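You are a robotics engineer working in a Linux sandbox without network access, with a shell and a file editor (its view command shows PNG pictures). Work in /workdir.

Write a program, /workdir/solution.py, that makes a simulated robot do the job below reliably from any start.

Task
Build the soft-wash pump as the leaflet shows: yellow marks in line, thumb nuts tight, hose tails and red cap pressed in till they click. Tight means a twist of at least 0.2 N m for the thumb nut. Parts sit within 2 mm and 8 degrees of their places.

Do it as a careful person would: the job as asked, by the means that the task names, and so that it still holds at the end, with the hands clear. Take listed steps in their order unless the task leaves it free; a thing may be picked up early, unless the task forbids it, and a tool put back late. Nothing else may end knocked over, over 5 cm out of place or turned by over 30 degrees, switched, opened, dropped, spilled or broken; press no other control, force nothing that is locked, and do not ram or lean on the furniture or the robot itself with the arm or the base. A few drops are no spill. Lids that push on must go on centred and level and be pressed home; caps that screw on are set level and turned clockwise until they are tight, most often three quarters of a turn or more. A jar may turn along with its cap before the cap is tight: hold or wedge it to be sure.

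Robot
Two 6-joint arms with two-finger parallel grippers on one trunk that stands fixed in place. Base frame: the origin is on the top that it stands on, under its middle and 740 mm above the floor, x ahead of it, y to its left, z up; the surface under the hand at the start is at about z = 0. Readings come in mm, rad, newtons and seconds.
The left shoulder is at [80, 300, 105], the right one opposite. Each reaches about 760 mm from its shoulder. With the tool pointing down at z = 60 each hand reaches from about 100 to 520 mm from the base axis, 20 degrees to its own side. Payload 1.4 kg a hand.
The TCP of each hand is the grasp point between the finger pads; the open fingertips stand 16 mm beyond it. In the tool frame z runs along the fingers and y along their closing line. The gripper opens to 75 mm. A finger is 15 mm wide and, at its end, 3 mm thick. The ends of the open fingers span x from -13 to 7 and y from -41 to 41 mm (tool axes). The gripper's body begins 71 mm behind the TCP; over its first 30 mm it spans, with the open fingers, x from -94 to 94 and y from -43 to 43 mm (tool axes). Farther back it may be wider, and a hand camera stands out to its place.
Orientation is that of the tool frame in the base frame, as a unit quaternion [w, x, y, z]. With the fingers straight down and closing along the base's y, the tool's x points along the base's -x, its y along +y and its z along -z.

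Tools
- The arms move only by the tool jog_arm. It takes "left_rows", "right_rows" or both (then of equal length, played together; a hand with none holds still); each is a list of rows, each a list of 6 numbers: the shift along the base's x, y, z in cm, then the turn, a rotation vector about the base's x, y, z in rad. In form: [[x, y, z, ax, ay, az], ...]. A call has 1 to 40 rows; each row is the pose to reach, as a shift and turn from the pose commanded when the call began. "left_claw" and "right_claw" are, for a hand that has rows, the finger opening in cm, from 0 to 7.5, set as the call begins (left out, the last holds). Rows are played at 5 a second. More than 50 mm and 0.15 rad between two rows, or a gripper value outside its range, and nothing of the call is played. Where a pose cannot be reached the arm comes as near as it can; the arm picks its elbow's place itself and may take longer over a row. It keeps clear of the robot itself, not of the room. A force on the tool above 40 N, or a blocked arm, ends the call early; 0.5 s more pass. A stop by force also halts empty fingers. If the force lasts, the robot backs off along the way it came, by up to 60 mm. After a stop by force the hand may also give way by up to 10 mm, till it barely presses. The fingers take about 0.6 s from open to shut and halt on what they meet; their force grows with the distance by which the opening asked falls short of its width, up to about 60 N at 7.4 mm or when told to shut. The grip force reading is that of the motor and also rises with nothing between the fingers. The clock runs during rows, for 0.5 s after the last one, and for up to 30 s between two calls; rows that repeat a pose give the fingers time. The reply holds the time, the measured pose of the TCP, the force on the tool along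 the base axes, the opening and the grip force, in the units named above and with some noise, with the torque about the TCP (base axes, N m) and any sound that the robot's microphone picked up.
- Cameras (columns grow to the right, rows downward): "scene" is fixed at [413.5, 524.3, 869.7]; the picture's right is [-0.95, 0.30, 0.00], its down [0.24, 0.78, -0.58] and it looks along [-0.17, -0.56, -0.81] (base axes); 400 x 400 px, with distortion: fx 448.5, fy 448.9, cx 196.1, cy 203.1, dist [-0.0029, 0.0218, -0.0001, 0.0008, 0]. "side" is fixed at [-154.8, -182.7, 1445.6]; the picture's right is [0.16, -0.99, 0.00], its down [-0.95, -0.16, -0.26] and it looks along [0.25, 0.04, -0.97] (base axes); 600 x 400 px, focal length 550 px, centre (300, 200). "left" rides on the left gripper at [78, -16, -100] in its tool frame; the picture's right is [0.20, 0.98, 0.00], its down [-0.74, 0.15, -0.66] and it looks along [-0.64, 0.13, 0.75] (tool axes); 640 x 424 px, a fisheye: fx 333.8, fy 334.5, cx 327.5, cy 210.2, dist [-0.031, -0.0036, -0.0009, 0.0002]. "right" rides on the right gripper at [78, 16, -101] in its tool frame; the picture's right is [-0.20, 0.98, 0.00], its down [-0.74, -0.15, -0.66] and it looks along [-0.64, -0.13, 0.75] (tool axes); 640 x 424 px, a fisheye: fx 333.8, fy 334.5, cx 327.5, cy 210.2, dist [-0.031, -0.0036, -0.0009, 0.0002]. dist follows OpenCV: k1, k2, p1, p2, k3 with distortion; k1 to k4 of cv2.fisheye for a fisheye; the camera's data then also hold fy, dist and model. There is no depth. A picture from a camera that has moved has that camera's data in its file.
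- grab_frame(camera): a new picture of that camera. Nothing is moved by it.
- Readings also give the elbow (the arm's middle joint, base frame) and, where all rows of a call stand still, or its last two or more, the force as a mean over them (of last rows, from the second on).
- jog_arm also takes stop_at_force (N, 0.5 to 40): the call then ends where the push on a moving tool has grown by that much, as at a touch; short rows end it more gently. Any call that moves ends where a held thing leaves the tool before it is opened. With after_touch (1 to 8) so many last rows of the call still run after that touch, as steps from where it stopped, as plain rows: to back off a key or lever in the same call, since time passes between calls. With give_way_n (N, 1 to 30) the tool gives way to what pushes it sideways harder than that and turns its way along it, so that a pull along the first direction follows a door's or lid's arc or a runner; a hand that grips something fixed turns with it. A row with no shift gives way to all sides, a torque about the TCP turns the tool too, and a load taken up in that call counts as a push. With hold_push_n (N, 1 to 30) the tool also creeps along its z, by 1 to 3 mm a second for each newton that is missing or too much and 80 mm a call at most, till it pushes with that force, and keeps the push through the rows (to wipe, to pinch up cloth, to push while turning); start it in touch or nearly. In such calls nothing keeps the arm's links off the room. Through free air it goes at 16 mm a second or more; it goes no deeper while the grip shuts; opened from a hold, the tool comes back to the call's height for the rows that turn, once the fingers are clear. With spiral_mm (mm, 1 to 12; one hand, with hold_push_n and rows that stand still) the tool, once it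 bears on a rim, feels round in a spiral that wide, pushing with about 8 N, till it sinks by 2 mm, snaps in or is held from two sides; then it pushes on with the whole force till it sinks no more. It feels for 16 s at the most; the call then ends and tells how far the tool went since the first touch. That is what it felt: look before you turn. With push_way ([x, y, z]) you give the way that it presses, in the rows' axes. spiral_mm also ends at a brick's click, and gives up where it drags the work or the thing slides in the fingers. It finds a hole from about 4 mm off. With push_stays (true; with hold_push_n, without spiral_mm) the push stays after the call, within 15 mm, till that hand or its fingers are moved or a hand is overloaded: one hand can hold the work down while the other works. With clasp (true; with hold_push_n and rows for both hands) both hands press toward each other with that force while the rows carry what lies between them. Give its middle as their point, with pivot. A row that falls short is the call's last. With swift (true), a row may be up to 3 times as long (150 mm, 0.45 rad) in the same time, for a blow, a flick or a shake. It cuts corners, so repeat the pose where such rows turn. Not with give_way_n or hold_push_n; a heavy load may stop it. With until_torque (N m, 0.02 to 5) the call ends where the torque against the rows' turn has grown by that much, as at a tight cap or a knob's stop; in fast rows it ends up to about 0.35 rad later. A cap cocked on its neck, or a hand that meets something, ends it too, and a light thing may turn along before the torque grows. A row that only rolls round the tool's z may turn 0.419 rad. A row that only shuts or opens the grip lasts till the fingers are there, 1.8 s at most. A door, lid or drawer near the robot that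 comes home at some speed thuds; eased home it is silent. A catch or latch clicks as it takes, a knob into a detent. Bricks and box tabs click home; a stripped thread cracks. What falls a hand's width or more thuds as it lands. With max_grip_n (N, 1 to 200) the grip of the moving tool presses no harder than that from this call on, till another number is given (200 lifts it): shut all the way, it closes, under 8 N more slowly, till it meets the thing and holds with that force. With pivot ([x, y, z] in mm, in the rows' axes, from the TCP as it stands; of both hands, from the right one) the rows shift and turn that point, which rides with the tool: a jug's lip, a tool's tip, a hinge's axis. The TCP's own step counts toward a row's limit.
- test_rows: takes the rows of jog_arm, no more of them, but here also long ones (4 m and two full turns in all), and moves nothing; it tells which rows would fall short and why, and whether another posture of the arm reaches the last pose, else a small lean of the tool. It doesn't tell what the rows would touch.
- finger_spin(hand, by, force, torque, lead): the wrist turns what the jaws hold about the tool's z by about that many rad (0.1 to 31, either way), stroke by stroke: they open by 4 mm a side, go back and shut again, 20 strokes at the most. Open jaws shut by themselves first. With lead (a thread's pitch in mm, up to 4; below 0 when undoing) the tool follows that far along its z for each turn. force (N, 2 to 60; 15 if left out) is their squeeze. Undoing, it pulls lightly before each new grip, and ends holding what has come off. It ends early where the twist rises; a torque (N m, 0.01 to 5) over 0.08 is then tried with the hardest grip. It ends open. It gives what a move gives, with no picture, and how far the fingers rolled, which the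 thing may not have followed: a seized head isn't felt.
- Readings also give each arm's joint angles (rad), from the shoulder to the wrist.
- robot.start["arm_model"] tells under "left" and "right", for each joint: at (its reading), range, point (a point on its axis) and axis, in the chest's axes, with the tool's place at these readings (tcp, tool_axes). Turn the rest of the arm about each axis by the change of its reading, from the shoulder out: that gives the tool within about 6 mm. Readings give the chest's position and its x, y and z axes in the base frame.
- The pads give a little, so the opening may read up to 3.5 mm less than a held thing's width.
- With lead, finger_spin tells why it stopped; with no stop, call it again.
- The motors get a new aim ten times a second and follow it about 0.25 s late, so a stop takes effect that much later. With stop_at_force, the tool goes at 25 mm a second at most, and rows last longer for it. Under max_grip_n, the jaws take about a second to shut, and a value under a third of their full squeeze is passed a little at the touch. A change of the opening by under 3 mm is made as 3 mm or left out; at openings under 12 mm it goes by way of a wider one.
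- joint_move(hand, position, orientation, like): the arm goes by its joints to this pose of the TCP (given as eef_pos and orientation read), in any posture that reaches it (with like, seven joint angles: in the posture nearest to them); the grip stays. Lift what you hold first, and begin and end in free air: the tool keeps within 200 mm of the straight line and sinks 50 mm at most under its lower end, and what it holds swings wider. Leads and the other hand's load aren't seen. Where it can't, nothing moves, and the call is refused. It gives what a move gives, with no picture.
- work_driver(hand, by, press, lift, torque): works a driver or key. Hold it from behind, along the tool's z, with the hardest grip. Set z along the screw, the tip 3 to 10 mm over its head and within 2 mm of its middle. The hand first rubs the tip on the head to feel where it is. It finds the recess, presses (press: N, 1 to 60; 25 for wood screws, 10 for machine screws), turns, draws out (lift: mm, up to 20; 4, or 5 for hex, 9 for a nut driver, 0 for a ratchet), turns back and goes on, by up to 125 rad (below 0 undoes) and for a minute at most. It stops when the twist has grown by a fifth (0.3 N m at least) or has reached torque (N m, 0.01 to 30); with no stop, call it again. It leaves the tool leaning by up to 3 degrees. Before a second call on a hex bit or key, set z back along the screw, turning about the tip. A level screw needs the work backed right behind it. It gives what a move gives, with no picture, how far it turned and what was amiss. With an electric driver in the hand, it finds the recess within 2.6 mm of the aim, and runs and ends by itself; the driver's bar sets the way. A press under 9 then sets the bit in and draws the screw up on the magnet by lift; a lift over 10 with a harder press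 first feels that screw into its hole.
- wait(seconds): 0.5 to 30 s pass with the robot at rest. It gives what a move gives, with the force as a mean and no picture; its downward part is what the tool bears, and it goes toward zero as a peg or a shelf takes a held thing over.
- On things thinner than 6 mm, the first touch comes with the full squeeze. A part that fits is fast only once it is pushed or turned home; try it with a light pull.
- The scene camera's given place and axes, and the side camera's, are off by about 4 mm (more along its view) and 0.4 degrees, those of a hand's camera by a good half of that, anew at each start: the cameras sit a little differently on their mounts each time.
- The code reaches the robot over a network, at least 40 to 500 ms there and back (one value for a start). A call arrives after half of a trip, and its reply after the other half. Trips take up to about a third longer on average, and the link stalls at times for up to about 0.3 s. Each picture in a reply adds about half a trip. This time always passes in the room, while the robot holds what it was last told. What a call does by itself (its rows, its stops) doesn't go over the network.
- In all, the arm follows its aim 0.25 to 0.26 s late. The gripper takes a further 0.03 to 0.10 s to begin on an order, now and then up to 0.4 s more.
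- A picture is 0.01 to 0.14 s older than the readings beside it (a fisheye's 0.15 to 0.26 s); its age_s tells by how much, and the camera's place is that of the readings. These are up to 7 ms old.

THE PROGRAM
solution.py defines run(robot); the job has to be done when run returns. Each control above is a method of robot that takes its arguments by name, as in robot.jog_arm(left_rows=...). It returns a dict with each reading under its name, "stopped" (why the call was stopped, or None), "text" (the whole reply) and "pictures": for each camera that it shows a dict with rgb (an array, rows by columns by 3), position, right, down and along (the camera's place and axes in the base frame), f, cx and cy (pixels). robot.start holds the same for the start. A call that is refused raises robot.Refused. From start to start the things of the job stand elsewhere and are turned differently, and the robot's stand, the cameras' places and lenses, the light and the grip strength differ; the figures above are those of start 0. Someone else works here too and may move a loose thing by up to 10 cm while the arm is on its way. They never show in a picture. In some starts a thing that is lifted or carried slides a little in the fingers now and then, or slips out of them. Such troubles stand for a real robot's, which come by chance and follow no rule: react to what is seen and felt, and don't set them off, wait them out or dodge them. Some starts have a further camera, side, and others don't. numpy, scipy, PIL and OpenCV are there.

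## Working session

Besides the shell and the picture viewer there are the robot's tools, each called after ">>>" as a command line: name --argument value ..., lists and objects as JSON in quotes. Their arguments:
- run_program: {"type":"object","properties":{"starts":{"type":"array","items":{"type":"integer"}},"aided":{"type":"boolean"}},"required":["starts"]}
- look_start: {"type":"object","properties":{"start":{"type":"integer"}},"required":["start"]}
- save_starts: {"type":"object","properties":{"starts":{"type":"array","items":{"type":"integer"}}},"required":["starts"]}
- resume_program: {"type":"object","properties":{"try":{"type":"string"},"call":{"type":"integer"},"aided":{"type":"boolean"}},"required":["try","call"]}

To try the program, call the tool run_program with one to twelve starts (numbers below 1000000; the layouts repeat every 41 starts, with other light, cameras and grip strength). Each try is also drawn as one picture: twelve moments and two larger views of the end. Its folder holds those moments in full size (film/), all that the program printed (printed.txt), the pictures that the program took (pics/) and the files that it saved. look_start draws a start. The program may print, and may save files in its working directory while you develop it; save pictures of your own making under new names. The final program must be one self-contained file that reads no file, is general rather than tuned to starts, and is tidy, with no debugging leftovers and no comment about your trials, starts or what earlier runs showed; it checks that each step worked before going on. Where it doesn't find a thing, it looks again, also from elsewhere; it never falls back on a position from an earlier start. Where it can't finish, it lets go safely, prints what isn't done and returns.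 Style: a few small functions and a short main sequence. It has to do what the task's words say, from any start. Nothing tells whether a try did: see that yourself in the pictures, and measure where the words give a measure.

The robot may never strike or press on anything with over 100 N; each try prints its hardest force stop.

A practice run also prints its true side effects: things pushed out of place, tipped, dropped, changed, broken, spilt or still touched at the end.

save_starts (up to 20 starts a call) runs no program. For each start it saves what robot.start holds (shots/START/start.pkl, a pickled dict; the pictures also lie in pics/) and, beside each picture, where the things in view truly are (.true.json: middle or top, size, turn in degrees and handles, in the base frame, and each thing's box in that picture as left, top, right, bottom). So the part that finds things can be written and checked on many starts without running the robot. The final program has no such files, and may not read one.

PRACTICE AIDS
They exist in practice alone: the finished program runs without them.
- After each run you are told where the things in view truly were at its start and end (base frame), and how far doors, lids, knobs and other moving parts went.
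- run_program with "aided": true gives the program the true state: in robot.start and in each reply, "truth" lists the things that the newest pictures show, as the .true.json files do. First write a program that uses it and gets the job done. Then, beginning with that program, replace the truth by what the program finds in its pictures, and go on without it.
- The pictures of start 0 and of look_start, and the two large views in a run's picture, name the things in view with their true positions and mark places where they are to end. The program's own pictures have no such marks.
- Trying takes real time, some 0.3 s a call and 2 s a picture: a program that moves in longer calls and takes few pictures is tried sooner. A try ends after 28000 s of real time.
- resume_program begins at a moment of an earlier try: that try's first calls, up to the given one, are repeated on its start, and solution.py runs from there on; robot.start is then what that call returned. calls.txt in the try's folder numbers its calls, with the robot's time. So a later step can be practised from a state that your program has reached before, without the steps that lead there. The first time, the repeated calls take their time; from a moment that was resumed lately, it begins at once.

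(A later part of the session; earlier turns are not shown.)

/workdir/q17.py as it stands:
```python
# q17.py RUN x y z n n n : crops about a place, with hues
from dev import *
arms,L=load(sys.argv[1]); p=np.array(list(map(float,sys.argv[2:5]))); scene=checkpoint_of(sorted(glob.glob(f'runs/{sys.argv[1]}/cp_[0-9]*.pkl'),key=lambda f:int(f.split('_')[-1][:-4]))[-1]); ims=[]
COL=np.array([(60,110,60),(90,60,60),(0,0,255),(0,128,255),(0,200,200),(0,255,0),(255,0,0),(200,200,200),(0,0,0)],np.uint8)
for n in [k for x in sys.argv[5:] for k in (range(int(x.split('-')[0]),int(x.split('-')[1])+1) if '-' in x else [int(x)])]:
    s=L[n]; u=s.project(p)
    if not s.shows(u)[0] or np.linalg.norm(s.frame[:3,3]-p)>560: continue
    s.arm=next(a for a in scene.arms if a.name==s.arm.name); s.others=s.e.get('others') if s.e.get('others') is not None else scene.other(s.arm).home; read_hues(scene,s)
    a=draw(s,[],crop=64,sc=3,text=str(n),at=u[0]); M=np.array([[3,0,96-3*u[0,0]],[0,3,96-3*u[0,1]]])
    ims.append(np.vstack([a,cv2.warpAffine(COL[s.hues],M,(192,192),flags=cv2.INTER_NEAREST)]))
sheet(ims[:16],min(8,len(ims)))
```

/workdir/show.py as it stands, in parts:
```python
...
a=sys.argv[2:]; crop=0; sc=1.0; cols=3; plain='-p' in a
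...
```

>>> run_program --starts '[221,223,224,225,226,227,228,229,230,231,232,233]'

```text
start 221: the program ran to its end; ended at 2945 s after 1087 calls; force stops 0; side effects: none; picture: runs/038_start221/film.png
truly, at the start (base frame, mm): cam bearing middle [117.0, 196.0, 6.0], turned -45.0 degrees; drive housing middle [205.0, 345.0, 10.0], turned 3.0 degrees; diaphragm plate middle [314.0, 555.0, 8.0], turned -32.0 degrees; diaphragm piston middle [234.0, 165.0, 8.0], turned 29.0 degrees; inlet valve middle [188.0, -99.0, 8.0], turned -11.0 degrees; diaphragm piston middle [380.0, 284.0, 8.0], turned -78.0 degrees; inlet valve middle [489.0, 157.0, 8.0], turned -81.0 degrees; diaphragm piston middle [454.0, 196.0, 8.0], turned 45.0 degrees; inlet valve middle [469.0, -5.0, 8.0], turned 172.0 degrees; valve plate middle [433.0, 371.0, 15.0], turned -82.0 degrees; outlet valve middle [169.0, 59.0, 8.0], turned 32.0 degrees; pump cover middle [493.0, 524.0, 22.0], turned -146.0 degrees; thumb nut middle [377.0, 93.0, 13.0], turned 55.0 degrees; thumb nut middle [460.0, 95.0, 13.0], turned 63.0 degrees; thumb nut middle [250.0, -71.0, 13.0], turned -134.0 degrees; hose tail middle [469.0, -168.0, 8.0], turned -30.0 degrees
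truly, at the end (base frame, mm): cam bearing middle [355.0, 185.0, 108.0], turned 61.0 degrees; drive housing middle [355.0, 185.0, 112.0], turned -91.0 degrees; diaphragm plate middle [355.0, 185.0, 130.0], turned -91.0 degrees; diaphragm piston middle [367.0, 207.0, 127.0], turned 98.0 degrees; inlet valve middle [329.0, 186.0, 148.0], turned 34.0 degrees; inlet valve middle [367.0, 164.0, 148.0], turned -49.0 degrees; diaphragm piston middle [329.0, 186.0, 127.0], turned 167.0 degrees; inlet valve middle [367.0, 207.0, 148.0], turned -138.0 degrees; valve plate middle [355.0, 185.0, 141.0], turned -91.0 degrees; outlet valve middle [354.0, 186.0, 158.0], turned 63.0 degrees; pump cover middle [355.0, 185.0, 168.0], turned -91.0 degrees; thumb nut middle [333.0, 148.0, 180.0], turned -129.0 degrees; thumb nut middle [398.0, 184.0, 180.0], turned 98.0 degrees; thumb nut middle [334.0, 222.0, 180.0], turned 54.0 degrees; hose tail middle [374.0, 217.0, 186.0], turned 77.0 degrees; hose tail middle [373.0, 153.0, 186.0], turned -51.0 degrees
Trying again: the bearing is not where it was
The pump is built.

start 223: the program ran to its end; ended at 2897 s after 1115 calls; force stops 0; side effects: none; picture: runs/038_start223/film.png
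truly, at the start (base frame, mm): cam bearing middle [206.0, 256.0, 6.0], turned 97.0 degrees; drive housing middle [255.0, 372.0, 10.0], turned -73.0 degrees; diaphragm plate middle [247.0, 544.0, 8.0], turned -73.0 degrees; diaphragm piston middle [465.0, 113.0, 8.0], turned 74.0 degrees; inlet valve middle [481.0, -100.0, 8.0], turned -79.0 degrees; diaphragm piston middle [139.0, 40.0, 8.0], turned 130.0 degrees; inlet valve middle [133.0, 114.0, 8.0], turned -172.0 degrees; diaphragm piston middle [497.0, 56.0, 8.0], turned 176.0 degrees; inlet valve middle [427.0, 94.0, 8.0], turned -74.0 degrees; valve plate middle [416.0, 351.0, 15.0], turned -118.0 degrees; outlet valve middle [343.0, 79.0, 8.0], turned 68.0 degrees; pump cover middle [499.0, 559.0, 22.0], turned -16.0 degrees; thumb nut middle [558.0, -143.0, 13.0], turned -3.0 degrees; thumb nut middle [481.0, -29.0, 13.0], turned -160.0 degrees; thumb nut middle [247.0, -178.0, 13.0], turned -109.0 degrees; hose tail middle [466.0, 188.0, 8.0], turned 164.0 degrees
truly, at the end (base frame, mm): cam bearing middle [355.0, 185.0, 108.0], turned 70.0 degrees; drive housing middle [354.0, 186.0, 112.0], turned -91.0 degrees; diaphragm plate middle [354.0, 186.0, 130.0], turned -91.0 degrees; diaphragm piston middle [329.0, 187.0, 127.0], turned 40.0 degrees; inlet valve middle [330.0, 187.0, 148.0], turned -58.0 degrees; diaphragm piston middle [366.0, 164.0, 127.0], turned 175.0 degrees; inlet valve middle [367.0, 164.0, 148.0], turned -163.0 degrees; diaphragm piston middle [367.0, 207.0, 127.0], turned -147.0 degrees; inlet valve middle [368.0, 208.0, 148.0], turned -78.0 degrees; valve plate middle [355.0, 186.0, 141.0], turned -91.0 degrees; pump cover middle [355.0, 186.0, 168.0], turned -91.0 degrees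; thumb nut middle [333.0, 148.0, 180.0], turned 86.0 degrees; thumb nut middle [334.0, 223.0, 180.0], turned 171.0 degrees; thumb nut middle [398.0, 184.0, 180.0], turned -176.0 degrees; hose tail middle [374.0, 217.0, 186.0], turned 118.0 degrees; hose tail middle [373.0, 153.0, 186.0], turned -101.0 degrees
Trying again: the inlet is not where it was
The pump is built.

start 224: the program ran to its end; ended at 2725 s after 1298 calls; force stops 0; side effects: none; picture: runs/038_start224/film.png
truly, at the start (base frame, mm): cam bearing middle [375.0, -7.0, 6.0], turned -116.0 degrees; drive housing middle [231.0, 92.0, 10.0], turned -1.0 degrees; diaphragm plate middle [282.0, 412.0, 8.0], turned -8.0 degrees; diaphragm piston middle [114.0, 106.0, 8.0], turned -82.0 degrees; inlet valve middle [315.0, 8.0, 8.0], turned 79.0 degrees; diaphragm piston middle [278.0, 244.0, 8.0], turned 107.0 degrees; inlet valve middle [293.0, -9.0, 8.0], turned -170.0 degrees; diaphragm piston middle [207.0, -190.0, 8.0], turned -151.0 degrees; inlet valve middle [482.0, 24.0, 8.0], turned -47.0 degrees; valve plate middle [432.0, 232.0, 15.0], turned 151.0 degrees; outlet valve middle [165.0, -209.0, 8.0], turned 15.0 degrees; pump cover middle [441.0, 417.0, 22.0], turned 166.0 degrees; thumb nut middle [307.0, -297.0, 13.0], turned 109.0 degrees; thumb nut middle [101.0, -101.0, 13.0], turned 119.0 degrees; thumb nut middle [472.0, 114.0, 13.0], turned -95.0 degrees; hose tail middle [467.0, -21.0, 8.0], turned -175.0 degrees
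truly, at the end (base frame, mm): drive housing middle [355.0, 85.0, 112.0], turned 30.0 degrees; diaphragm plate middle [355.0, 85.0, 130.0], turned -90.0 degrees; diaphragm piston middle [368.0, 107.0, 127.0], turned -121.0 degrees; inlet valve middle [315.0, 9.0, 8.0], turned 79.0 degrees; diaphragm piston middle [330.0, 85.0, 127.0], turned 87.0 degrees; inlet valve middle [368.0, 63.0, 148.0], turned 18.0 degrees; inlet valve middle [367.0, 107.0, 148.0], turned -26.0 degrees; valve plate middle [355.0, 85.0, 141.0], turned 150.0 degrees; outlet valve middle [165.0, -209.0, 8.0], turned 15.0 degrees; pump cover middle [441.0, 417.0, 22.0], turned 166.0 degrees; thumb nut middle [307.0, -297.0, 13.0], turned 109.0 degrees; thumb nut middle [101.0, -101.0, 13.0], turned 119.0 degrees; thumb nut middle [472.0, 114.0, 13.0], turned -95.0 degrees; hose tail middle [467.0, -21.0, 8.0], turned -175.0 degrees; hose tail middle [253.0, -139.0, 8.0], turned -80.0 degrees; pressure cap middle [121.0, -2.0, 12.0], turned 33.0 degrees
Trying again: the inlet lies otherwise than was thought
Trying again: no inlet was found
Trying again: no inlet was found
Trying again: no inlet was found
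Trying again: no inlet was found
Trying again: no inlet was found
Stopped, as the inlet failed too often. Not done: inlet, outlet, cover, nut, nut, nut, cap, tail, tail

start 225: the program ran to its end; ended at 3020 s after 1154 calls; force stops 0; side effects: none; picture: runs/038_start225/film.png
truly, at the start (base frame, mm): cam bearing middle [279.0, 176.0, 6.0], turned 41.0 degrees; drive housing middle [150.0, 17.0, 10.0], turned -51.0 degrees; diaphragm plate middle [220.0, 339.0, 8.0], turned -146.0 degrees; diaphragm piston middle [510.0, -272.0, 8.0], turned -78.0 degrees; inlet valve middle [264.0, -364.0, 8.0], turned 67.0 degrees; diaphragm piston middle [453.0, -39.0, 8.0], turned 141.0 degrees; inlet valve middle [432.0, 79.0, 8.0], turned -97.0 degrees; diaphragm piston middle [369.0, -433.0, 8.0], turned 74.0 degrees; inlet valve middle [132.0, -175.0, 8.0], turned 68.0 degrees; valve plate middle [379.0, 181.0, 15.0], turned 170.0 degrees; outlet valve middle [446.0, 33.0, 8.0], turned 175.0 degrees; pump cover middle [431.0, 377.0, 22.0], turned -52.0 degrees; thumb nut middle [252.0, -142.0, 13.0], turned -17.0 degrees; thumb nut middle [228.0, -216.0, 13.0], turned -64.0 degrees; thumb nut middle [177.0, -98.0, 13.0], turned 66.0 degrees; hose tail middle [478.0, -89.0, 8.0], turned 166.0 degrees
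truly, at the end (base frame, mm): cam bearing middle [355.0, -15.0, 108.0], turned 19.0 degrees; drive housing middle [354.0, -14.0, 112.0], turned 29.0 degrees; diaphragm plate middle [354.0, -14.0, 130.0], turned 149.0 degrees; diaphragm piston middle [366.0, -36.0, 127.0], turned -162.0 degrees; inlet valve middle [329.0, -15.0, 148.0], turned -99.0 degrees; inlet valve middle [366.0, -37.0, 148.0], turned 108.0 degrees; valve plate middle [354.0, -15.0, 141.0], turned 149.0 degrees; outlet valve middle [354.0, -15.0, 158.0], turned -135.0 degrees; pump cover middle [354.0, -15.0, 168.0], turned -91.0 degrees; thumb nut middle [333.0, -52.0, 180.0], turned 161.0 degrees; thumb nut middle [398.0, -15.0, 180.0], turned 147.0 degrees; thumb nut middle [334.0, 23.0, 180.0], turned 113.0 degrees; hose tail middle [373.0, 17.0, 186.0], turned 48.0 degrees; hose tail middle [372.0, -47.0, 186.0], turned -84.0 degrees; pressure cap middle [354.0, -15.0, 194.0], turned 119.0 degrees
Trying again: the inlet is not where it was
Trying again: the tail was missed
Trying again: the tail lies otherwise than was thought
The pump is built.

start 226: the program ran to its end; ended at 2773 s after 1041 calls; force stops 0; side effects: none; picture: runs/038_start226/film.png
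truly, at the start (base frame, mm): cam bearing middle [458.0, -22.0, 6.0], turned -82.0 degrees; drive housing middle [208.0, 308.0, 10.0], turned -114.0 degrees; diaphragm plate middle [377.0, 571.0, 8.0], turned -152.0 degrees; diaphragm piston middle [459.0, -148.0, 8.0], turned -109.0 degrees; inlet valve middle [146.0, -16.0, 8.0], turned 150.0 degrees; diaphragm piston middle [145.0, 209.0, 8.0], turned -156.0 degrees; inlet valve middle [249.0, 67.0, 8.0], turned -123.0 degrees; diaphragm piston middle [471.0, 219.0, 8.0], turned -46.0 degrees; inlet valve middle [477.0, -105.0, 8.0], turned -127.0 degrees; valve plate middle [420.0, 325.0, 15.0], turned -84.0 degrees; outlet valve middle [349.0, 86.0, 8.0], turned -94.0 degrees; pump cover middle [547.0, 557.0, 22.0], turned -65.0 degrees; thumb nut middle [193.0, 56.0, 13.0], turned 110.0 degrees; thumb nut middle [458.0, 104.0, 13.0], turned -81.0 degrees; thumb nut middle [219.0, -11.0, 13.0], turned 113.0 degrees; hose tail middle [401.0, -170.0, 8.0], turned 157.0 degrees
truly, at the end (base frame, mm): drive housing middle [355.0, 185.0, 112.0], turned 149.0 degrees; diaphragm plate middle [355.0, 185.0, 130.0], turned 149.0 degrees; diaphragm piston middle [367.0, 164.0, 127.0], turned -95.0 degrees; inlet valve middle [366.0, 164.0, 148.0], turned -168.0 degrees; inlet valve middle [329.0, 186.0, 148.0], turned -91.0 degrees; diaphragm piston middle [330.0, 186.0, 127.0], turned -28.0 degrees; valve plate middle [355.0, 185.0, 141.0], turned -91.0 degrees; outlet valve middle [354.0, 185.0, 158.0], turned -133.0 degrees; pump cover middle [355.0, 186.0, 168.0], turned -91.0 degrees; thumb nut middle [334.0, 222.0, 180.0], turned 105.0 degrees; thumb nut middle [333.0, 148.0, 180.0], turned 144.0 degrees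; thumb nut middle [398.0, 184.0, 180.0], turned 174.0 degrees; hose tail middle [374.0, 217.0, 186.0], turned 101.0 degrees; hose tail middle [373.0, 153.0, 186.0], turned -80.0 degrees; pressure cap middle [355.0, 186.0, 194.0], turned 142.0 degrees; pump motor middle [355.0, 185.0, 90.0], turned -91.0 degrees
The pump is built.

start 227: the program ran to its end; ended at 2829 s after 1080 calls; force stops 0; side effects: none; picture: runs/038_start227/film.png
truly, at the start (base frame, mm): cam bearing middle [110.0, 59.0, 6.0], turned -108.0 degrees; drive housing middle [239.0, 263.0, 10.0], turned -143.0 degrees; diaphragm plate middle [186.0, 474.0, 8.0], turned -4.0 degrees; diaphragm piston middle [443.0, -3.0, 8.0], turned -46.0 degrees; inlet valve middle [51.0, -58.0, 8.0], turned 84.0 degrees; diaphragm piston middle [253.0, 46.0, 8.0], turned -1.0 degrees; inlet valve middle [475.0, -117.0, 8.0], turned -62.0 degrees; diaphragm piston middle [186.0, 5.0, 8.0], turned 117.0 degrees; inlet valve middle [443.0, 77.0, 8.0], turned -34.0 degrees; valve plate middle [442.0, 244.0, 15.0], turned -97.0 degrees; outlet valve middle [457.0, 142.0, 8.0], turned -93.0 degrees; pump cover middle [422.0, 410.0, 22.0], turned 29.0 degrees; thumb nut middle [174.0, -245.0, 13.0], turned -179.0 degrees; thumb nut middle [190.0, -85.0, 13.0], turned 14.0 degrees; thumb nut middle [235.0, 95.0, 13.0], turned 68.0 degrees; hose tail middle [248.0, -177.0, 8.0], turned 34.0 degrees
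truly, at the end (base frame, mm): cam bearing middle [355.0, 85.0, 108.0], turned -136.0 degrees; drive housing middle [355.0, 86.0, 112.0], turned 149.0 degrees; diaphragm plate middle [355.0, 86.0, 130.0], turned -91.0 degrees; diaphragm piston middle [330.0, 87.0, 127.0], turned -83.0 degrees; inlet valve middle [368.0, 108.0, 148.0], turned 162.0 degrees; diaphragm piston middle [366.0, 64.0, 127.0], turned 8.0 degrees; inlet valve middle [366.0, 64.0, 148.0], turned -51.0 degrees; diaphragm piston middle [368.0, 108.0, 127.0], turned 104.0 degrees; valve plate middle [355.0, 86.0, 141.0], turned -91.0 degrees; outlet valve middle [355.0, 86.0, 158.0], turned -37.0 degrees; pump cover middle [355.0, 86.0, 168.0], turned -91.0 degrees; thumb nut middle [398.0, 84.0, 180.0], turned 165.0 degrees; thumb nut middle [333.0, 48.0, 180.0], turned 108.0 degrees; thumb nut middle [334.0, 123.0, 180.0], turned 79.0 degrees; hose tail middle [373.0, 53.0, 186.0], turned -103.0 degrees; hose tail middle [374.0, 117.0, 186.0], turned 78.0 degrees
Trying again: the right arm found no free way
The pump is built.

start 228: the program ran to its end; ended at 3033 s after 1122 calls; force stops 0; side effects: none; picture: runs/038_start228/film.png
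truly, at the start (base frame, mm): cam bearing middle [395.0, 94.0, 6.0], turned -160.0 degrees; drive housing middle [187.0, 296.0, 10.0], turned -1.0 degrees; diaphragm plate middle [333.0, 539.0, 8.0], turned 8.0 degrees; diaphragm piston middle [477.0, 143.0, 8.0], turned -71.0 degrees; inlet valve middle [474.0, 32.0, 8.0], turned -67.0 degrees; diaphragm piston middle [463.0, -89.0, 8.0], turned 168.0 degrees; inlet valve middle [248.0, 114.0, 8.0], turned -158.0 degrees; diaphragm piston middle [177.0, 129.0, 8.0], turned 67.0 degrees; inlet valve middle [180.0, 217.0, 8.0], turned 71.0 degrees; valve plate middle [408.0, 362.0, 15.0], turned -162.0 degrees; outlet valve middle [156.0, 57.0, 8.0], turned -15.0 degrees; pump cover middle [537.0, 503.0, 22.0], turned -10.0 degrees; thumb nut middle [403.0, -142.0, 13.0], turned 120.0 degrees; thumb nut middle [448.0, 204.0, 13.0], turned -9.0 degrees; thumb nut middle [164.0, -41.0, 13.0], turned 33.0 degrees; hose tail middle [228.0, 183.0, 8.0], turned -108.0 degrees
truly, at the end (base frame, mm): drive housing middle [354.0, 185.0, 112.0], turned -91.0 degrees; diaphragm plate middle [355.0, 186.0, 130.0], turned -91.0 degrees; diaphragm piston middle [366.0, 164.0, 127.0], turned -135.0 degrees; inlet valve middle [329.0, 187.0, 148.0], turned -141.0 degrees; diaphragm piston middle [329.0, 187.0, 127.0], turned 85.0 degrees; inlet valve middle [366.0, 164.0, 148.0], turned 40.0 degrees; valve plate middle [355.0, 186.0, 141.0], turned 149.0 degrees; outlet valve middle [354.0, 186.0, 158.0], turned 21.0 degrees; pump cover middle [355.0, 186.0, 168.0], turned -92.0 degrees; thumb nut middle [334.0, 223.0, 180.0], turned 175.0 degrees; thumb nut middle [333.0, 148.0, 180.0], turned 159.0 degrees; thumb nut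 middle [398.0, 184.0, 180.0], turned 61.0 degrees; hose tail middle [373.0, 153.0, 186.0], turned -71.0 degrees; hose tail middle [374.0, 217.0, 186.0], turned 123.0 degrees; pressure cap middle [355.0, 186.0, 194.0], turned 173.0 degrees; pump motor middle [355.0, 185.0, 90.0], turned -91.0 degrees
The pump is built.

start 229: the program ran to its end; ended at 3290 s after 1208 calls; force stops 0; side effects: none; picture: runs/038_start229/film.png
truly, at the start (base frame, mm): cam bearing middle [152.0, -84.0, 6.0], turned 5.0 degrees; drive housing middle [148.0, 139.0, 10.0], turned 122.0 degrees; diaphragm plate middle [289.0, 424.0, 8.0], turned -37.0 degrees; diaphragm piston middle [296.0, -282.0, 8.0], turned 115.0 degrees; inlet valve middle [381.0, -266.0, 8.0], turned 99.0 degrees; diaphragm piston middle [232.0, -173.0, 8.0], turned 15.0 degrees; inlet valve middle [475.0, -14.0, 8.0], turned -55.0 degrees; diaphragm piston middle [466.0, 110.0, 8.0], turned -32.0 degrees; inlet valve middle [204.0, -120.0, 8.0], turned 126.0 degrees; valve plate middle [418.0, 233.0, 15.0], turned -75.0 degrees; outlet valve middle [259.0, 54.0, 8.0], turned -167.0 degrees; pump cover middle [548.0, 387.0, 22.0], turned -8.0 degrees; thumb nut middle [361.0, -13.0, 13.0], turned -59.0 degrees; thumb nut middle [189.0, -3.0, 13.0], turned -112.0 degrees; thumb nut middle [475.0, 62.0, 13.0], turned -149.0 degrees; hose tail middle [176.0, -193.0, 8.0], turned -7.0 degrees
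truly, at the end (base frame, mm): cam bearing middle [355.0, 85.0, 108.0], turned 21.0 degrees; drive housing middle [355.0, 86.0, 112.0], turned 149.0 degrees; diaphragm plate middle [354.0, 85.0, 130.0], turned -91.0 degrees; diaphragm piston middle [366.0, 64.0, 127.0], turned 130.0 degrees; inlet valve middle [366.0, 64.0, 148.0], turned 175.0 degrees; diaphragm piston middle [367.0, 108.0, 127.0], turned 48.0 degrees; inlet valve middle [330.0, 87.0, 148.0], turned 6.0 degrees; diaphragm piston middle [330.0, 87.0, 127.0], turned -21.0 degrees; inlet valve middle [367.0, 107.0, 148.0], turned 90.0 degrees; valve plate middle [354.0, 85.0, 141.0], turned -91.0 degrees; outlet valve middle [354.0, 86.0, 158.0], turned -168.0 degrees; pump cover middle [354.0, 85.0, 168.0], turned -91.0 degrees; thumb nut middle [334.0, 123.0, 180.0], turned 148.0 degrees; thumb nut middle [398.0, 84.0, 180.0], turned 22.0 degrees; thumb nut middle [333.0, 48.0, 180.0], turned 69.0 degrees; hose tail middle [372.0, 53.0, 186.0], turned -119.0 degrees
Trying again: the inlet did not go in
Trying again: the tail was missed
The pump is built.

start 230: the program ran to its end; ended at 2658 s after 1071 calls; force stops 0; side effects: none; picture: runs/038_start230/film.png
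truly, at the start (base frame, mm): cam bearing middle [293.0, -187.0, 6.0], turned 17.0 degrees; drive housing middle [288.0, 326.0, 10.0], turned -78.0 degrees; diaphragm plate middle [341.0, 488.0, 8.0], turned 84.0 degrees; diaphragm piston middle [183.0, 311.0, 8.0], turned -122.0 degrees; inlet valve middle [218.0, 177.0, 8.0], turned 135.0 degrees; diaphragm piston middle [543.0, -76.0, 8.0], turned -98.0 degrees; inlet valve middle [359.0, -165.0, 8.0], turned -161.0 degrees; diaphragm piston middle [246.0, -61.0, 8.0], turned 62.0 degrees; inlet valve middle [139.0, 94.0, 8.0], turned 30.0 degrees; valve plate middle [449.0, 331.0, 15.0], turned 79.0 degrees; outlet valve middle [250.0, 106.0, 8.0], turned 122.0 degrees; pump cover middle [563.0, 520.0, 22.0], turned -157.0 degrees; thumb nut middle [485.0, 126.0, 13.0], turned 61.0 degrees; thumb nut middle [479.0, 70.0, 13.0], turned -81.0 degrees; thumb nut middle [493.0, 181.0, 13.0], turned -1.0 degrees; hose tail middle [273.0, 230.0, 8.0], turned 152.0 degrees
truly, at the end (base frame, mm): cam bearing middle [355.0, 185.0, 108.0], turned 14.0 degrees; drive housing middle [355.0, 186.0, 112.0], turned -91.0 degrees; diaphragm plate middle [355.0, 186.0, 130.0], turned 29.0 degrees; diaphragm piston middle [367.0, 208.0, 127.0], turned -103.0 degrees; inlet valve middle [368.0, 208.0, 148.0], turned 176.0 degrees; diaphragm piston middle [330.0, 187.0, 127.0], turned -80.0 degrees; inlet valve middle [366.0, 164.0, 148.0], turned -141.0 degrees; diaphragm piston middle [366.0, 164.0, 127.0], turned 101.0 degrees; inlet valve middle [330.0, 187.0, 148.0], turned 77.0 degrees; valve plate middle [355.0, 186.0, 141.0], turned 29.0 degrees; outlet valve middle [354.0, 186.0, 158.0], turned 142.0 degrees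; pump cover middle [356.0, 186.0, 168.0], turned -91.0 degrees; thumb nut middle [334.0, 223.0, 180.0], turned 108.0 degrees; thumb nut middle [398.0, 184.0, 180.0], turned 18.0 degrees; thumb nut middle [333.0, 148.0, 180.0], turned 111.0 degrees; hose tail middle [373.0, 153.0, 186.0], turned -128.0 degrees
Trying again: the nut lies otherwise than was thought
The pump is built.

start 231: the program ran to its end; ended at 117 s after 40 calls; force stops 0; side effects: none; picture: runs/038_start231/film.png
truly, at the start (base frame, mm): cam bearing middle [392.0, -247.0, 6.0], turned -118.0 degrees; drive housing middle [232.0, 325.0, 10.0], turned 114.0 degrees; diaphragm plate middle [291.0, 484.0, 8.0], turned -92.0 degrees; diaphragm piston middle [342.0, 294.0, 8.0], turned -19.0 degrees; inlet valve middle [390.0, 278.0, 8.0], turned -133.0 degrees; diaphragm piston middle [198.0, -108.0, 8.0], turned 120.0 degrees; inlet valve middle [461.0, -105.0, 8.0], turned -145.0 degrees; diaphragm piston middle [229.0, 124.0, 8.0], turned 170.0 degrees; inlet valve middle [210.0, 47.0, 8.0], turned 160.0 degrees; valve plate middle [432.0, 366.0, 15.0], turned -84.0 degrees; outlet valve middle [145.0, -32.0, 8.0], turned -27.0 degrees; pump cover middle [520.0, 547.0, 22.0], turned -46.0 degrees; thumb nut middle [492.0, 138.0, 13.0], turned 34.0 degrees; thumb nut middle [240.0, -192.0, 13.0], turned 117.0 degrees; thumb nut middle [271.0, -56.0, 13.0], turned 78.0 degrees; hose tail middle [422.0, 104.0, 8.0], turned -158.0 degrees
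truly, at the end (base frame, mm): cam bearing middle [392.0, -247.0, 6.0], turned -118.0 degrees; drive housing middle [232.0, 325.0, 10.0], turned 114.0 degrees; diaphragm plate middle [291.0, 484.0, 8.0], turned -92.0 degrees; diaphragm piston middle [342.0, 294.0, 8.0], turned -19.0 degrees; inlet valve middle [390.0, 278.0, 8.0], turned -133.0 degrees; diaphragm piston middle [198.0, -108.0, 8.0], turned 120.0 degrees; inlet valve middle [461.0, -105.0, 8.0], turned -145.0 degrees; diaphragm piston middle [229.0, 124.0, 8.0], turned 170.0 degrees; inlet valve middle [210.0, 47.0, 8.0], turned 160.0 degrees; valve plate middle [432.0, 366.0, 15.0], turned -84.0 degrees; outlet valve middle [145.0, -32.0, 8.0], turned -27.0 degrees; pump cover middle [520.0, 547.0, 22.0], turned -46.0 degrees; thumb nut middle [492.0, 138.0, 13.0], turned 34.0 degrees; thumb nut middle [240.0, -192.0, 13.0], turned 117.0 degrees; thumb nut middle [271.0, -56.0, 13.0], turned 78.0 degrees; hose tail middle [422.0, 104.0, 8.0], turned -158.0 degrees
Stopped, as the left arm found no free way. Not done: bearing, housing, diaphragm, piston, piston, piston, plate, inlet, inlet, inlet, outlet, cover, nut, nut, nut, cap, tail, tail

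start 232: the program ran to its end; ended at 2302 s after 1112 calls; force stops 0; side effects: none; picture: runs/038_start232/film.png
truly, at the start (base frame, mm): cam bearing middle [469.0, 43.0, 6.0], turned -28.0 degrees; drive housing middle [148.0, 96.0, 10.0], turned 67.0 degrees; diaphragm plate middle [339.0, 309.0, 8.0], turned 54.0 degrees; diaphragm piston middle [235.0, -8.0, 8.0], turned 81.0 degrees; inlet valve middle [243.0, -203.0, 8.0], turned -57.0 degrees; diaphragm piston middle [463.0, -178.0, 8.0], turned 70.0 degrees; inlet valve middle [128.0, -194.0, 8.0], turned -9.0 degrees; diaphragm piston middle [341.0, 82.0, 8.0], turned 112.0 degrees; inlet valve middle [510.0, -287.0, 8.0], turned -144.0 degrees; valve plate middle [436.0, 135.0, 15.0], turned -92.0 degrees; outlet valve middle [152.0, -125.0, 8.0], turned 141.0 degrees; pump cover middle [506.0, 284.0, 22.0], turned 178.0 degrees; thumb nut middle [463.0, -116.0, 13.0], turned -50.0 degrees; thumb nut middle [238.0, -333.0, 13.0], turned 132.0 degrees; thumb nut middle [197.0, -61.0, 13.0], turned 34.0 degrees; hose tail middle [480.0, -24.0, 8.0], turned -47.0 degrees
truly, at the end (base frame, mm): cam bearing middle [355.0, -15.0, 108.0], turned -47.0 degrees; drive housing middle [355.0, -15.0, 112.0], turned 150.0 degrees; diaphragm plate middle [355.0, -15.0, 130.0], turned 30.0 degrees; diaphragm piston middle [330.0, -15.0, 127.0], turned 49.0 degrees; inlet valve middle [367.0, -37.0, 148.0], turned -37.0 degrees; inlet valve middle [118.0, -244.0, 8.0], turned 7.0 degrees; diaphragm piston middle [367.0, 6.0, 127.0], turned 90.0 degrees; inlet valve middle [367.0, 7.0, 148.0], turned -103.0 degrees; valve plate middle [355.0, -15.0, 141.0], turned -90.0 degrees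; outlet valve middle [152.0, -125.0, 8.0], turned 141.0 degrees; pump cover middle [506.0, 284.0, 22.0], turned 178.0 degrees; thumb nut middle [463.0, -116.0, 13.0], turned -50.0 degrees; thumb nut middle [238.0, -333.0, 13.0], turned 132.0 degrees; thumb nut middle [197.0, -61.0, 13.0], turned 34.0 degrees; hose tail middle [480.0, -24.0, 8.0], turned -47.0 degrees; hose tail middle [321.0, -115.0, 8.0], turned 7.0 degrees
Trying again: the inlet was missed
Trying again: the inlet is not where it was
Trying again: no inlet was found
Trying again: no inlet was found
Trying again: no inlet was found
Trying again: no inlet was found
Stopped, as the inlet failed too often. Not done: inlet, outlet, cover, nut, nut, nut, cap, tail, tail

start 233: the program ran to its end; ended at 2915 s after 1245 calls; force stops 0; side effects: none; picture: runs/038_start233/film.png
truly, at the start (base frame, mm): cam bearing middle [469.0, 32.0, 6.0], turned 112.0 degrees; drive housing middle [144.0, 147.0, 10.0], turned -155.0 degrees; diaphragm plate middle [246.0, 352.0, 8.0], turned -57.0 degrees; diaphragm piston middle [255.0, 35.0, 8.0], turned 89.0 degrees; inlet valve middle [378.0, -5.0, 8.0], turned -178.0 degrees; diaphragm piston middle [446.0, -27.0, 8.0], turned 137.0 degrees; inlet valve middle [242.0, 70.0, 8.0], turned 79.0 degrees; diaphragm piston middle [469.0, -108.0, 8.0], turned -94.0 degrees; inlet valve middle [206.0, 35.0, 8.0], turned -158.0 degrees; valve plate middle [431.0, 243.0, 15.0], turned -103.0 degrees; outlet valve middle [156.0, -105.0, 8.0], turned -3.0 degrees; pump cover middle [479.0, 446.0, 22.0], turned 102.0 degrees; thumb nut middle [500.0, -174.0, 13.0], turned -115.0 degrees; thumb nut middle [377.0, -329.0, 13.0], turned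 -152.0 degrees; thumb nut middle [469.0, 124.0, 13.0], turned 67.0 degrees; hose tail middle [485.0, -56.0, 8.0], turned -91.0 degrees
truly, at the end (base frame, mm): cam bearing middle [355.0, 85.0, 108.0], turned 122.0 degrees; drive housing middle [355.0, 86.0, 112.0], turned 149.0 degrees; diaphragm plate middle [355.0, 86.0, 130.0], turned -91.0 degrees; diaphragm piston middle [367.0, 108.0, 127.0], turned 107.0 degrees; inlet valve middle [368.0, 108.0, 148.0], turned 150.0 degrees; diaphragm piston middle [366.0, 64.0, 127.0], turned 85.0 degrees; inlet valve middle [330.0, 87.0, 148.0], turned 122.0 degrees; diaphragm piston middle [330.0, 87.0, 127.0], turned -35.0 degrees; inlet valve middle [367.0, 64.0, 148.0], turned -140.0 degrees; valve plate middle [355.0, 86.0, 141.0], turned -91.0 degrees; outlet valve middle [355.0, 86.0, 158.0], turned 36.0 degrees; pump cover middle [355.0, 86.0, 168.0], turned -91.0 degrees; thumb nut middle [334.0, 123.0, 180.0], turned 172.0 degrees; thumb nut middle [333.0, 48.0, 180.0], turned 179.0 degrees; thumb nut middle [398.0, 84.0, 180.0], turned -121.0 degrees; hose tail middle [373.0, 53.0, 186.0], turned -67.0 degrees
Trying again: the piston did not go in
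Trying again: the cover is not where it was
Trying again: the tail did not go in
The pump is built.
```

```bash
cd /workdir; cat runs/038_start231/notes.txt | cut -c1-200 | tail; echo; grep -n -E "PLAN inlet|INSPECT inlet|TROUBLE|AROUND|SURVEY|FOUND inlet|guesses inlet" runs/038_start224/notes.txt | cut -c1-190 | head -40
```

```text
1:c115 SURVEY [20, 21, 22, 23, 24, 25, 26, 28, 29, 30, 31, 32, 33, 34]
19:c115 guesses inlet 0 e0.91 f0.86 a214 =1.79; inlet 180 e0.58 f0.87 a195 =1.31; inlet 90 e0.55 f0.82 a183 =1.23;
20:c115 FOUND inlet [493.9  27.7   8. ] 0.00 0.91 0.86
21:c115 guesses inlet 0 e0.81 f0.63 a104 =1.67; inlet 90 e0.84 f0.57 a94 =1.48; inlet 90 e0.75 f0.58 a101 =1.46;
22:c115 FOUND inlet [302.3  -5.1   8. ] 0.00 0.81 0.63
38:c162 SURVEY [36, 37, 38, 39, 40, 41, 43, 44, 45, 46, 47, 48, 49]
264:c432 PLAN inlet right [493.9  27.7   8. ] None
265:c438 guesses inlet 0 e0.69 f0.87 a224 =1.55; inlet 0 e0.71 f0.87 a201 =1.50; inlet 90 e0.56 f0.94 a231 =1.36;
266:c438 #120 INSPECT inlet inlet [-4.2 -0.6  0. ] 0.00 0.69 0.87
296:c468 PLAN inlet left [302.3  -5.1   8. ] None
297:c474 guesses inlet 90 e0.71 f0.81 a196 =1.51; inlet 90 e0.69 f0.80 a196 =1.49; inlet 90 e0.55 f0.82 a181 =1.29;
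298:c474 #130 INSPECT inlet inlet [ 3.8 -2.7 -0.3] 90.01 0.71 0.81
299:c474 TROUBLE the inlet lies otherwise than was thought
301:c477 PLAN inlet left [306.2  -7.8   7.7] [282.3 247.5   7.7]
302:c482 guesses inlet 90 e0.75 f0.81 a182 =1.57; inlet 90 e0.69 f0.81 a181 =1.49; inlet 90 e0.71 f0.81 a176 =1.48;
303:c482 #131 INSPECT inlet inlet [-1.7 -0.8  0.2] 5.10 0.75 0.81
312:c497 PLAN inlet left [285.  255.    7.7] None
313:c502 guesses inlet 90 e0.86 f0.61 a123 =1.62; inlet 90 e0.82 f0.59 a118 =1.55; inlet 0 e0.65 f0.61 a112 =1.41;
314:c502 #135 INSPECT inlet inlet [-1.9  1.1  0. ] 0.03 0.86 0.61
346:c587 SURVEY [146, 147, 148, 149, 150, 151, 152, 154, 155, 156, 157, 158, 159, 160]
347:c637 SURVEY [162, 163, 164, 165, 166, 167, 168, 170, 171, 172, 173, 174, 175, 176]
366:c687 SURVEY [178, 179, 180, 181, 182, 183, 184, 186, 187, 188, 189, 190, 191, 192]
393:c687 TROUBLE no inlet was found
394:c739 SURVEY [194, 195, 196, 197, 198, 199, 200, 202, 203, 204, 205, 206, 207, 208]
395:c789 SURVEY [210, 211, 212, 213, 214, 215, 216, 218, 219, 220, 221, 222, 223, 224]
419:c839 SURVEY [226, 227, 228, 229, 230, 231, 232, 234, 235, 236, 237, 238, 239, 240]
437:c839 TROUBLE no inlet was found
438:c891 SURVEY [242, 243, 244, 245, 246, 247, 248, 250, 251, 252, 253, 254, 255, 256]
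439:c941 SURVEY [258, 259, 260, 261, 262, 263, 264, 266, 267, 268, 269, 270, 271, 272]
459:c991 SURVEY [274, 275, 276, 277, 278, 279, 280, 282, 283, 284, 285, 286, 287, 288]
479:c991 TROUBLE no inlet was found
480:c1043 SURVEY [290, 291, 292, 293, 294, 295, 296, 298, 299, 300, 301, 302, 303, 304]
481:c1093 SURVEY [306, 307, 308, 309, 310, 311, 312, 314, 315, 316, 317, 318, 319, 320]
504:c1143 SURVEY [322, 323, 324, 325, 326, 327, 328, 330, 331, 332, 333, 334, 335, 336]
525:c1143 TROUBLE no inlet was found
526:c1195 SURVEY [338, 339, 340, 341, 342, 343, 344, 346, 347, 348, 349, 350, 351, 352]
527:c1245 SURVEY [354, 355, 356, 357, 358, 359, 360, 362, 363, 364, 365, 366, 367, 368]
552:c1295 SURVEY [370, 371, 372, 373, 374, 375, 376, 378, 379, 380, 381, 382, 383, 384]
577:c1295 TROUBLE no inlet was found
```

```bash
cd /workdir && n=$(grep -n "TROUBLE the inlet was missed" runs/038_start232/notes.txt | cut -d: -f1); sed -n "$((n-14)),$((n+28))p" runs/038_start232/notes.txt | cut -c1-190
```

```text
c371 #101 OFFSET plate [  0.1   0.3 -46.1] [ 0.5  0.5 -0.7] step [-0.1 -0.1 -0.2 -0.1 -0.  -0.2] [4.1 2.4 3.3]
c374 #103 pump [-0.7  0.9 -0.3 -0.2  0.4 -0.5] sh 0.83/599
c374 #103 SEATED plate -0.0/0.93 3.4/0.32 4.8/0.31 9.5/0.21 205
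c374 CHECKPOINT 7
c377 cost 5.37 0.12 0.75
c377 PLAN inlet left [ 125.2 -194.7    8. ] None
c383 guesses inlet 0 e0.70 f0.78 a167 =1.53; inlet 0 e0.69 f0.78 a158 =1.49; inlet 90 e0.58 f0.86 a178 =1.37;
c383 #104 INSPECT inlet inlet [-0.3  3.4  0. ] 0.00 0.70 0.78
c383 #104 locate inlet [ 0.   0.1 -0.5 -0.5  0.2  0.1] sh 0.69/74
c386 #105 locate inlet [ 0.3  1.   0.7 -0.1 -0.   0.2] sh 0.64/152
c387 miss [ 0.5  0.7 -4.8  0.4  0.2  0.2]
c389 miss [ 0.8 -0.9 -0.1 -0.2  0.   0.1]
c390 #106 locate inlet [ 0.2 -1.8 -0.8 -0.3  0.1 -0.1] sh 0.62/230
c391 gap 0.00 15.40 39.20
c393 TROUBLE the inlet was missed
c396 cost 4.58 0.07 0.50
c396 PLAN inlet right [ 508.  -289.3    8. ] None
c402 guesses inlet 0 e0.81 f0.87 a208 =1.71; inlet 0 e0.80 f0.87 a210 =1.68; inlet 90 e0.65 f0.90 a211 =1.45;
c402 #107 INSPECT inlet inlet [-2.4  0.5 -0.3] 0.00 0.81 0.87
c402 #107 locate inlet [ 0.1 -0.  -0.  -0.2 -0.3  0. ] sh 0.83/70
c405 #108 locate inlet [ 0.8  0.4 -0.3 -0.2 -0.8  0. ] sh 0.65/144
c406 miss [-0.9  0.4 -4.   0.2  0.2  0.2]
c408 miss [-0.7  0.2 -1.1 -0.1  0.3 -0. ]
c409 #109 locate inlet [ 0.8 -0.3 -0.5 -0.4 -0.7 -0.5] sh 0.67/219
c410 gap 14.60 15.40 51.40
c412 #110 held [-0.2 -0.3 -0.1  0.   0.2 -0. ] sh 0.67/49 sh 0.67/49
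c412 best tool 0.34
c415 #111 held [ 0.1 -0.   0.1  0.1 -0.1 -0. ] sh 0.65/49 sh 0.65/49
c415 #111 pump [-0.  -0.7 -0.3 -0.1 -0.1 -0.5] sh 0.80/444
c415 #111 part [ 0.  -0.  -0.  -0.  -0.1  0. ] sh 0.68/50 sh 0.65/49
c415 #111 OFFSET inlet [-1.6 -0.1 31.4] [-0.2  0.7 40.6] step [ 0. -0. -0.  0. -0.  0.] [3.3 3.3 2. ]
c416 CHECKPOINT hover8
c417 WATCH 133 [6.9 6.3 5.6]
c424 #112 pump [-0.4 -0.6 -0.4 -0.2  0.1 -0.2] sh 0.75/547
c424 #113 pump [-1.5  1.   0.7  0.1  0.2 -0. ] sh 0.84/516
c424 #112 part [ 0.1  0.2 -0.1 -0.  -0.   0. ] sh 0.76/41 sh 0.76/41
c424 #113 part [ 0.7  0.3 -0.1 -0.   0.1 -0. ] sh 0.83/59 sh 0.83/59
c424 #112 OFFSET inlet [-0.   0.2  3.3] [-0.1 -0.  40.3] step [ 0.5  0.4 -0.2  0.1 -0.   0. ] [1.9 1.5 0.3]
c425 peck [-1.  -0.5 -5.7] 2.50 [0.4 0.7 1.1]
c428 #114 pump [-1.  -1.1 -0.4 -0.2 -0.1 -0.1] sh 0.75/581
c428 #115 pump [-1.1  0.2  0.7  0.1  0.2 -0. ] sh 0.84/473
c428 #114 part [ 0.3  0.1  0.5 -0.   0.1  0. ] sh 0.60/15 sh 0.64/14
c428 #115 part [-0.3 -0.3  0.9  0.1 -0.1 -0. ] sh 0.90/10 sh 0.78/9
```

```bash
cd /workdir && python3 show.py 038_start232 104-106 -n 3 -s 0.8 >/dev/null; cp v/a.png v/b.png; python3 q17.py 038_start232 118 -244 8 120-160; cp v/a.png v/c.png; grep -E "AROUND|SURVEY|INSPECT inlet|guesses inlet" runs/038_start232/notes.txt | sed -n '7,22p' | cut -c1-170;  python3 q17.py 038_start224 305 0 8 20-34 130 131; python3 -c "
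import cv2,numpy as np
L=[cv2.imread('v/%s.png'%k)[:384] for k in 'bca'];w=max(x.shape[1] for x in L)
cv2.imwrite('v/a.png',np.vstack([np.pad(x,((0,0),(0,w-x.shape[1]),(0,0))) for x in L]))"
```

```text
c402 guesses inlet 0 e0.81 f0.87 a208 =1.71; inlet 0 e0.80 f0.87 a210 =1.68; inlet 90 e0.65 f0.90 a211 =1.45;
c402 #107 INSPECT inlet inlet [-2.4  0.5 -0.3] 0.00 0.81 0.87
c438 guesses inlet 0 e0.84 f0.88 a215 =1.73; inlet 0 e0.77 f0.88 a218 =1.65; inlet 90 e0.71 f0.90 a216 =1.50;
c438 #117 INSPECT inlet inlet [-0.3  4.1 -1. ] 0.00 0.84 0.88
c478 guesses inlet 90 e0.32 f0.00 a-181 =-1.78; inlet 0 e0.29 f0.00 a-192 =-1.82; inlet 90 e0.26 f0.00 a-181 =-1.84;
c478 #127 INSPECT inlet inlet [-12.2 -15.    0.3] 91.01 0.32 0.00
c496 AROUND [ 125.6 -191.8    7.4] [129, 130, 131, 132]
c496 guesses inlet 0 e0.82 f0.33 a-1 =0.57; inlet 180 e0.76 f0.34 a6 =0.49; inlet 90 e0.62 f0.33 a-11 =0.22;
c542 SURVEY [134, 135, 136, 137, 138, 139, 140, 142, 143, 144, 145, 146, 147]
c542 guesses inlet 0 e0.89 f0.25 a-40 =0.26; inlet 180 e0.83 f0.26 a-40 =0.12; inlet 90 e0.64 f0.22 a-42 =-0.13;
c589 SURVEY [149, 150, 151, 152, 153, 154, 155, 157, 158, 159, 160, 161, 162]
c589 guesses inlet 0 e0.80 f0.35 a4 =0.61; inlet 180 e0.79 f0.35 a1 =0.50; inlet 90 e0.60 f0.32 a-4 =0.24;
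c633 SURVEY [164, 165, 166, 167, 168, 169, 170, 172, 173, 174, 175, 176]
c633 guesses inlet 0 e0.84 f0.38 a7 =0.71; inlet 180 e0.76 f0.38 a12 =0.59; inlet 90 e0.63 f0.40 a-2 =0.37;
c677 SURVEY [178, 179, 180, 181, 182, 183, 184, 186, 187, 188, 189, 190]
c677 guesses inlet 0 e0.79 f0.29 a-31 =0.26; inlet 180 e0.79 f0.29 a-28 =0.22; inlet 90 e0.61 f0.29 a-40 =-0.07;
```

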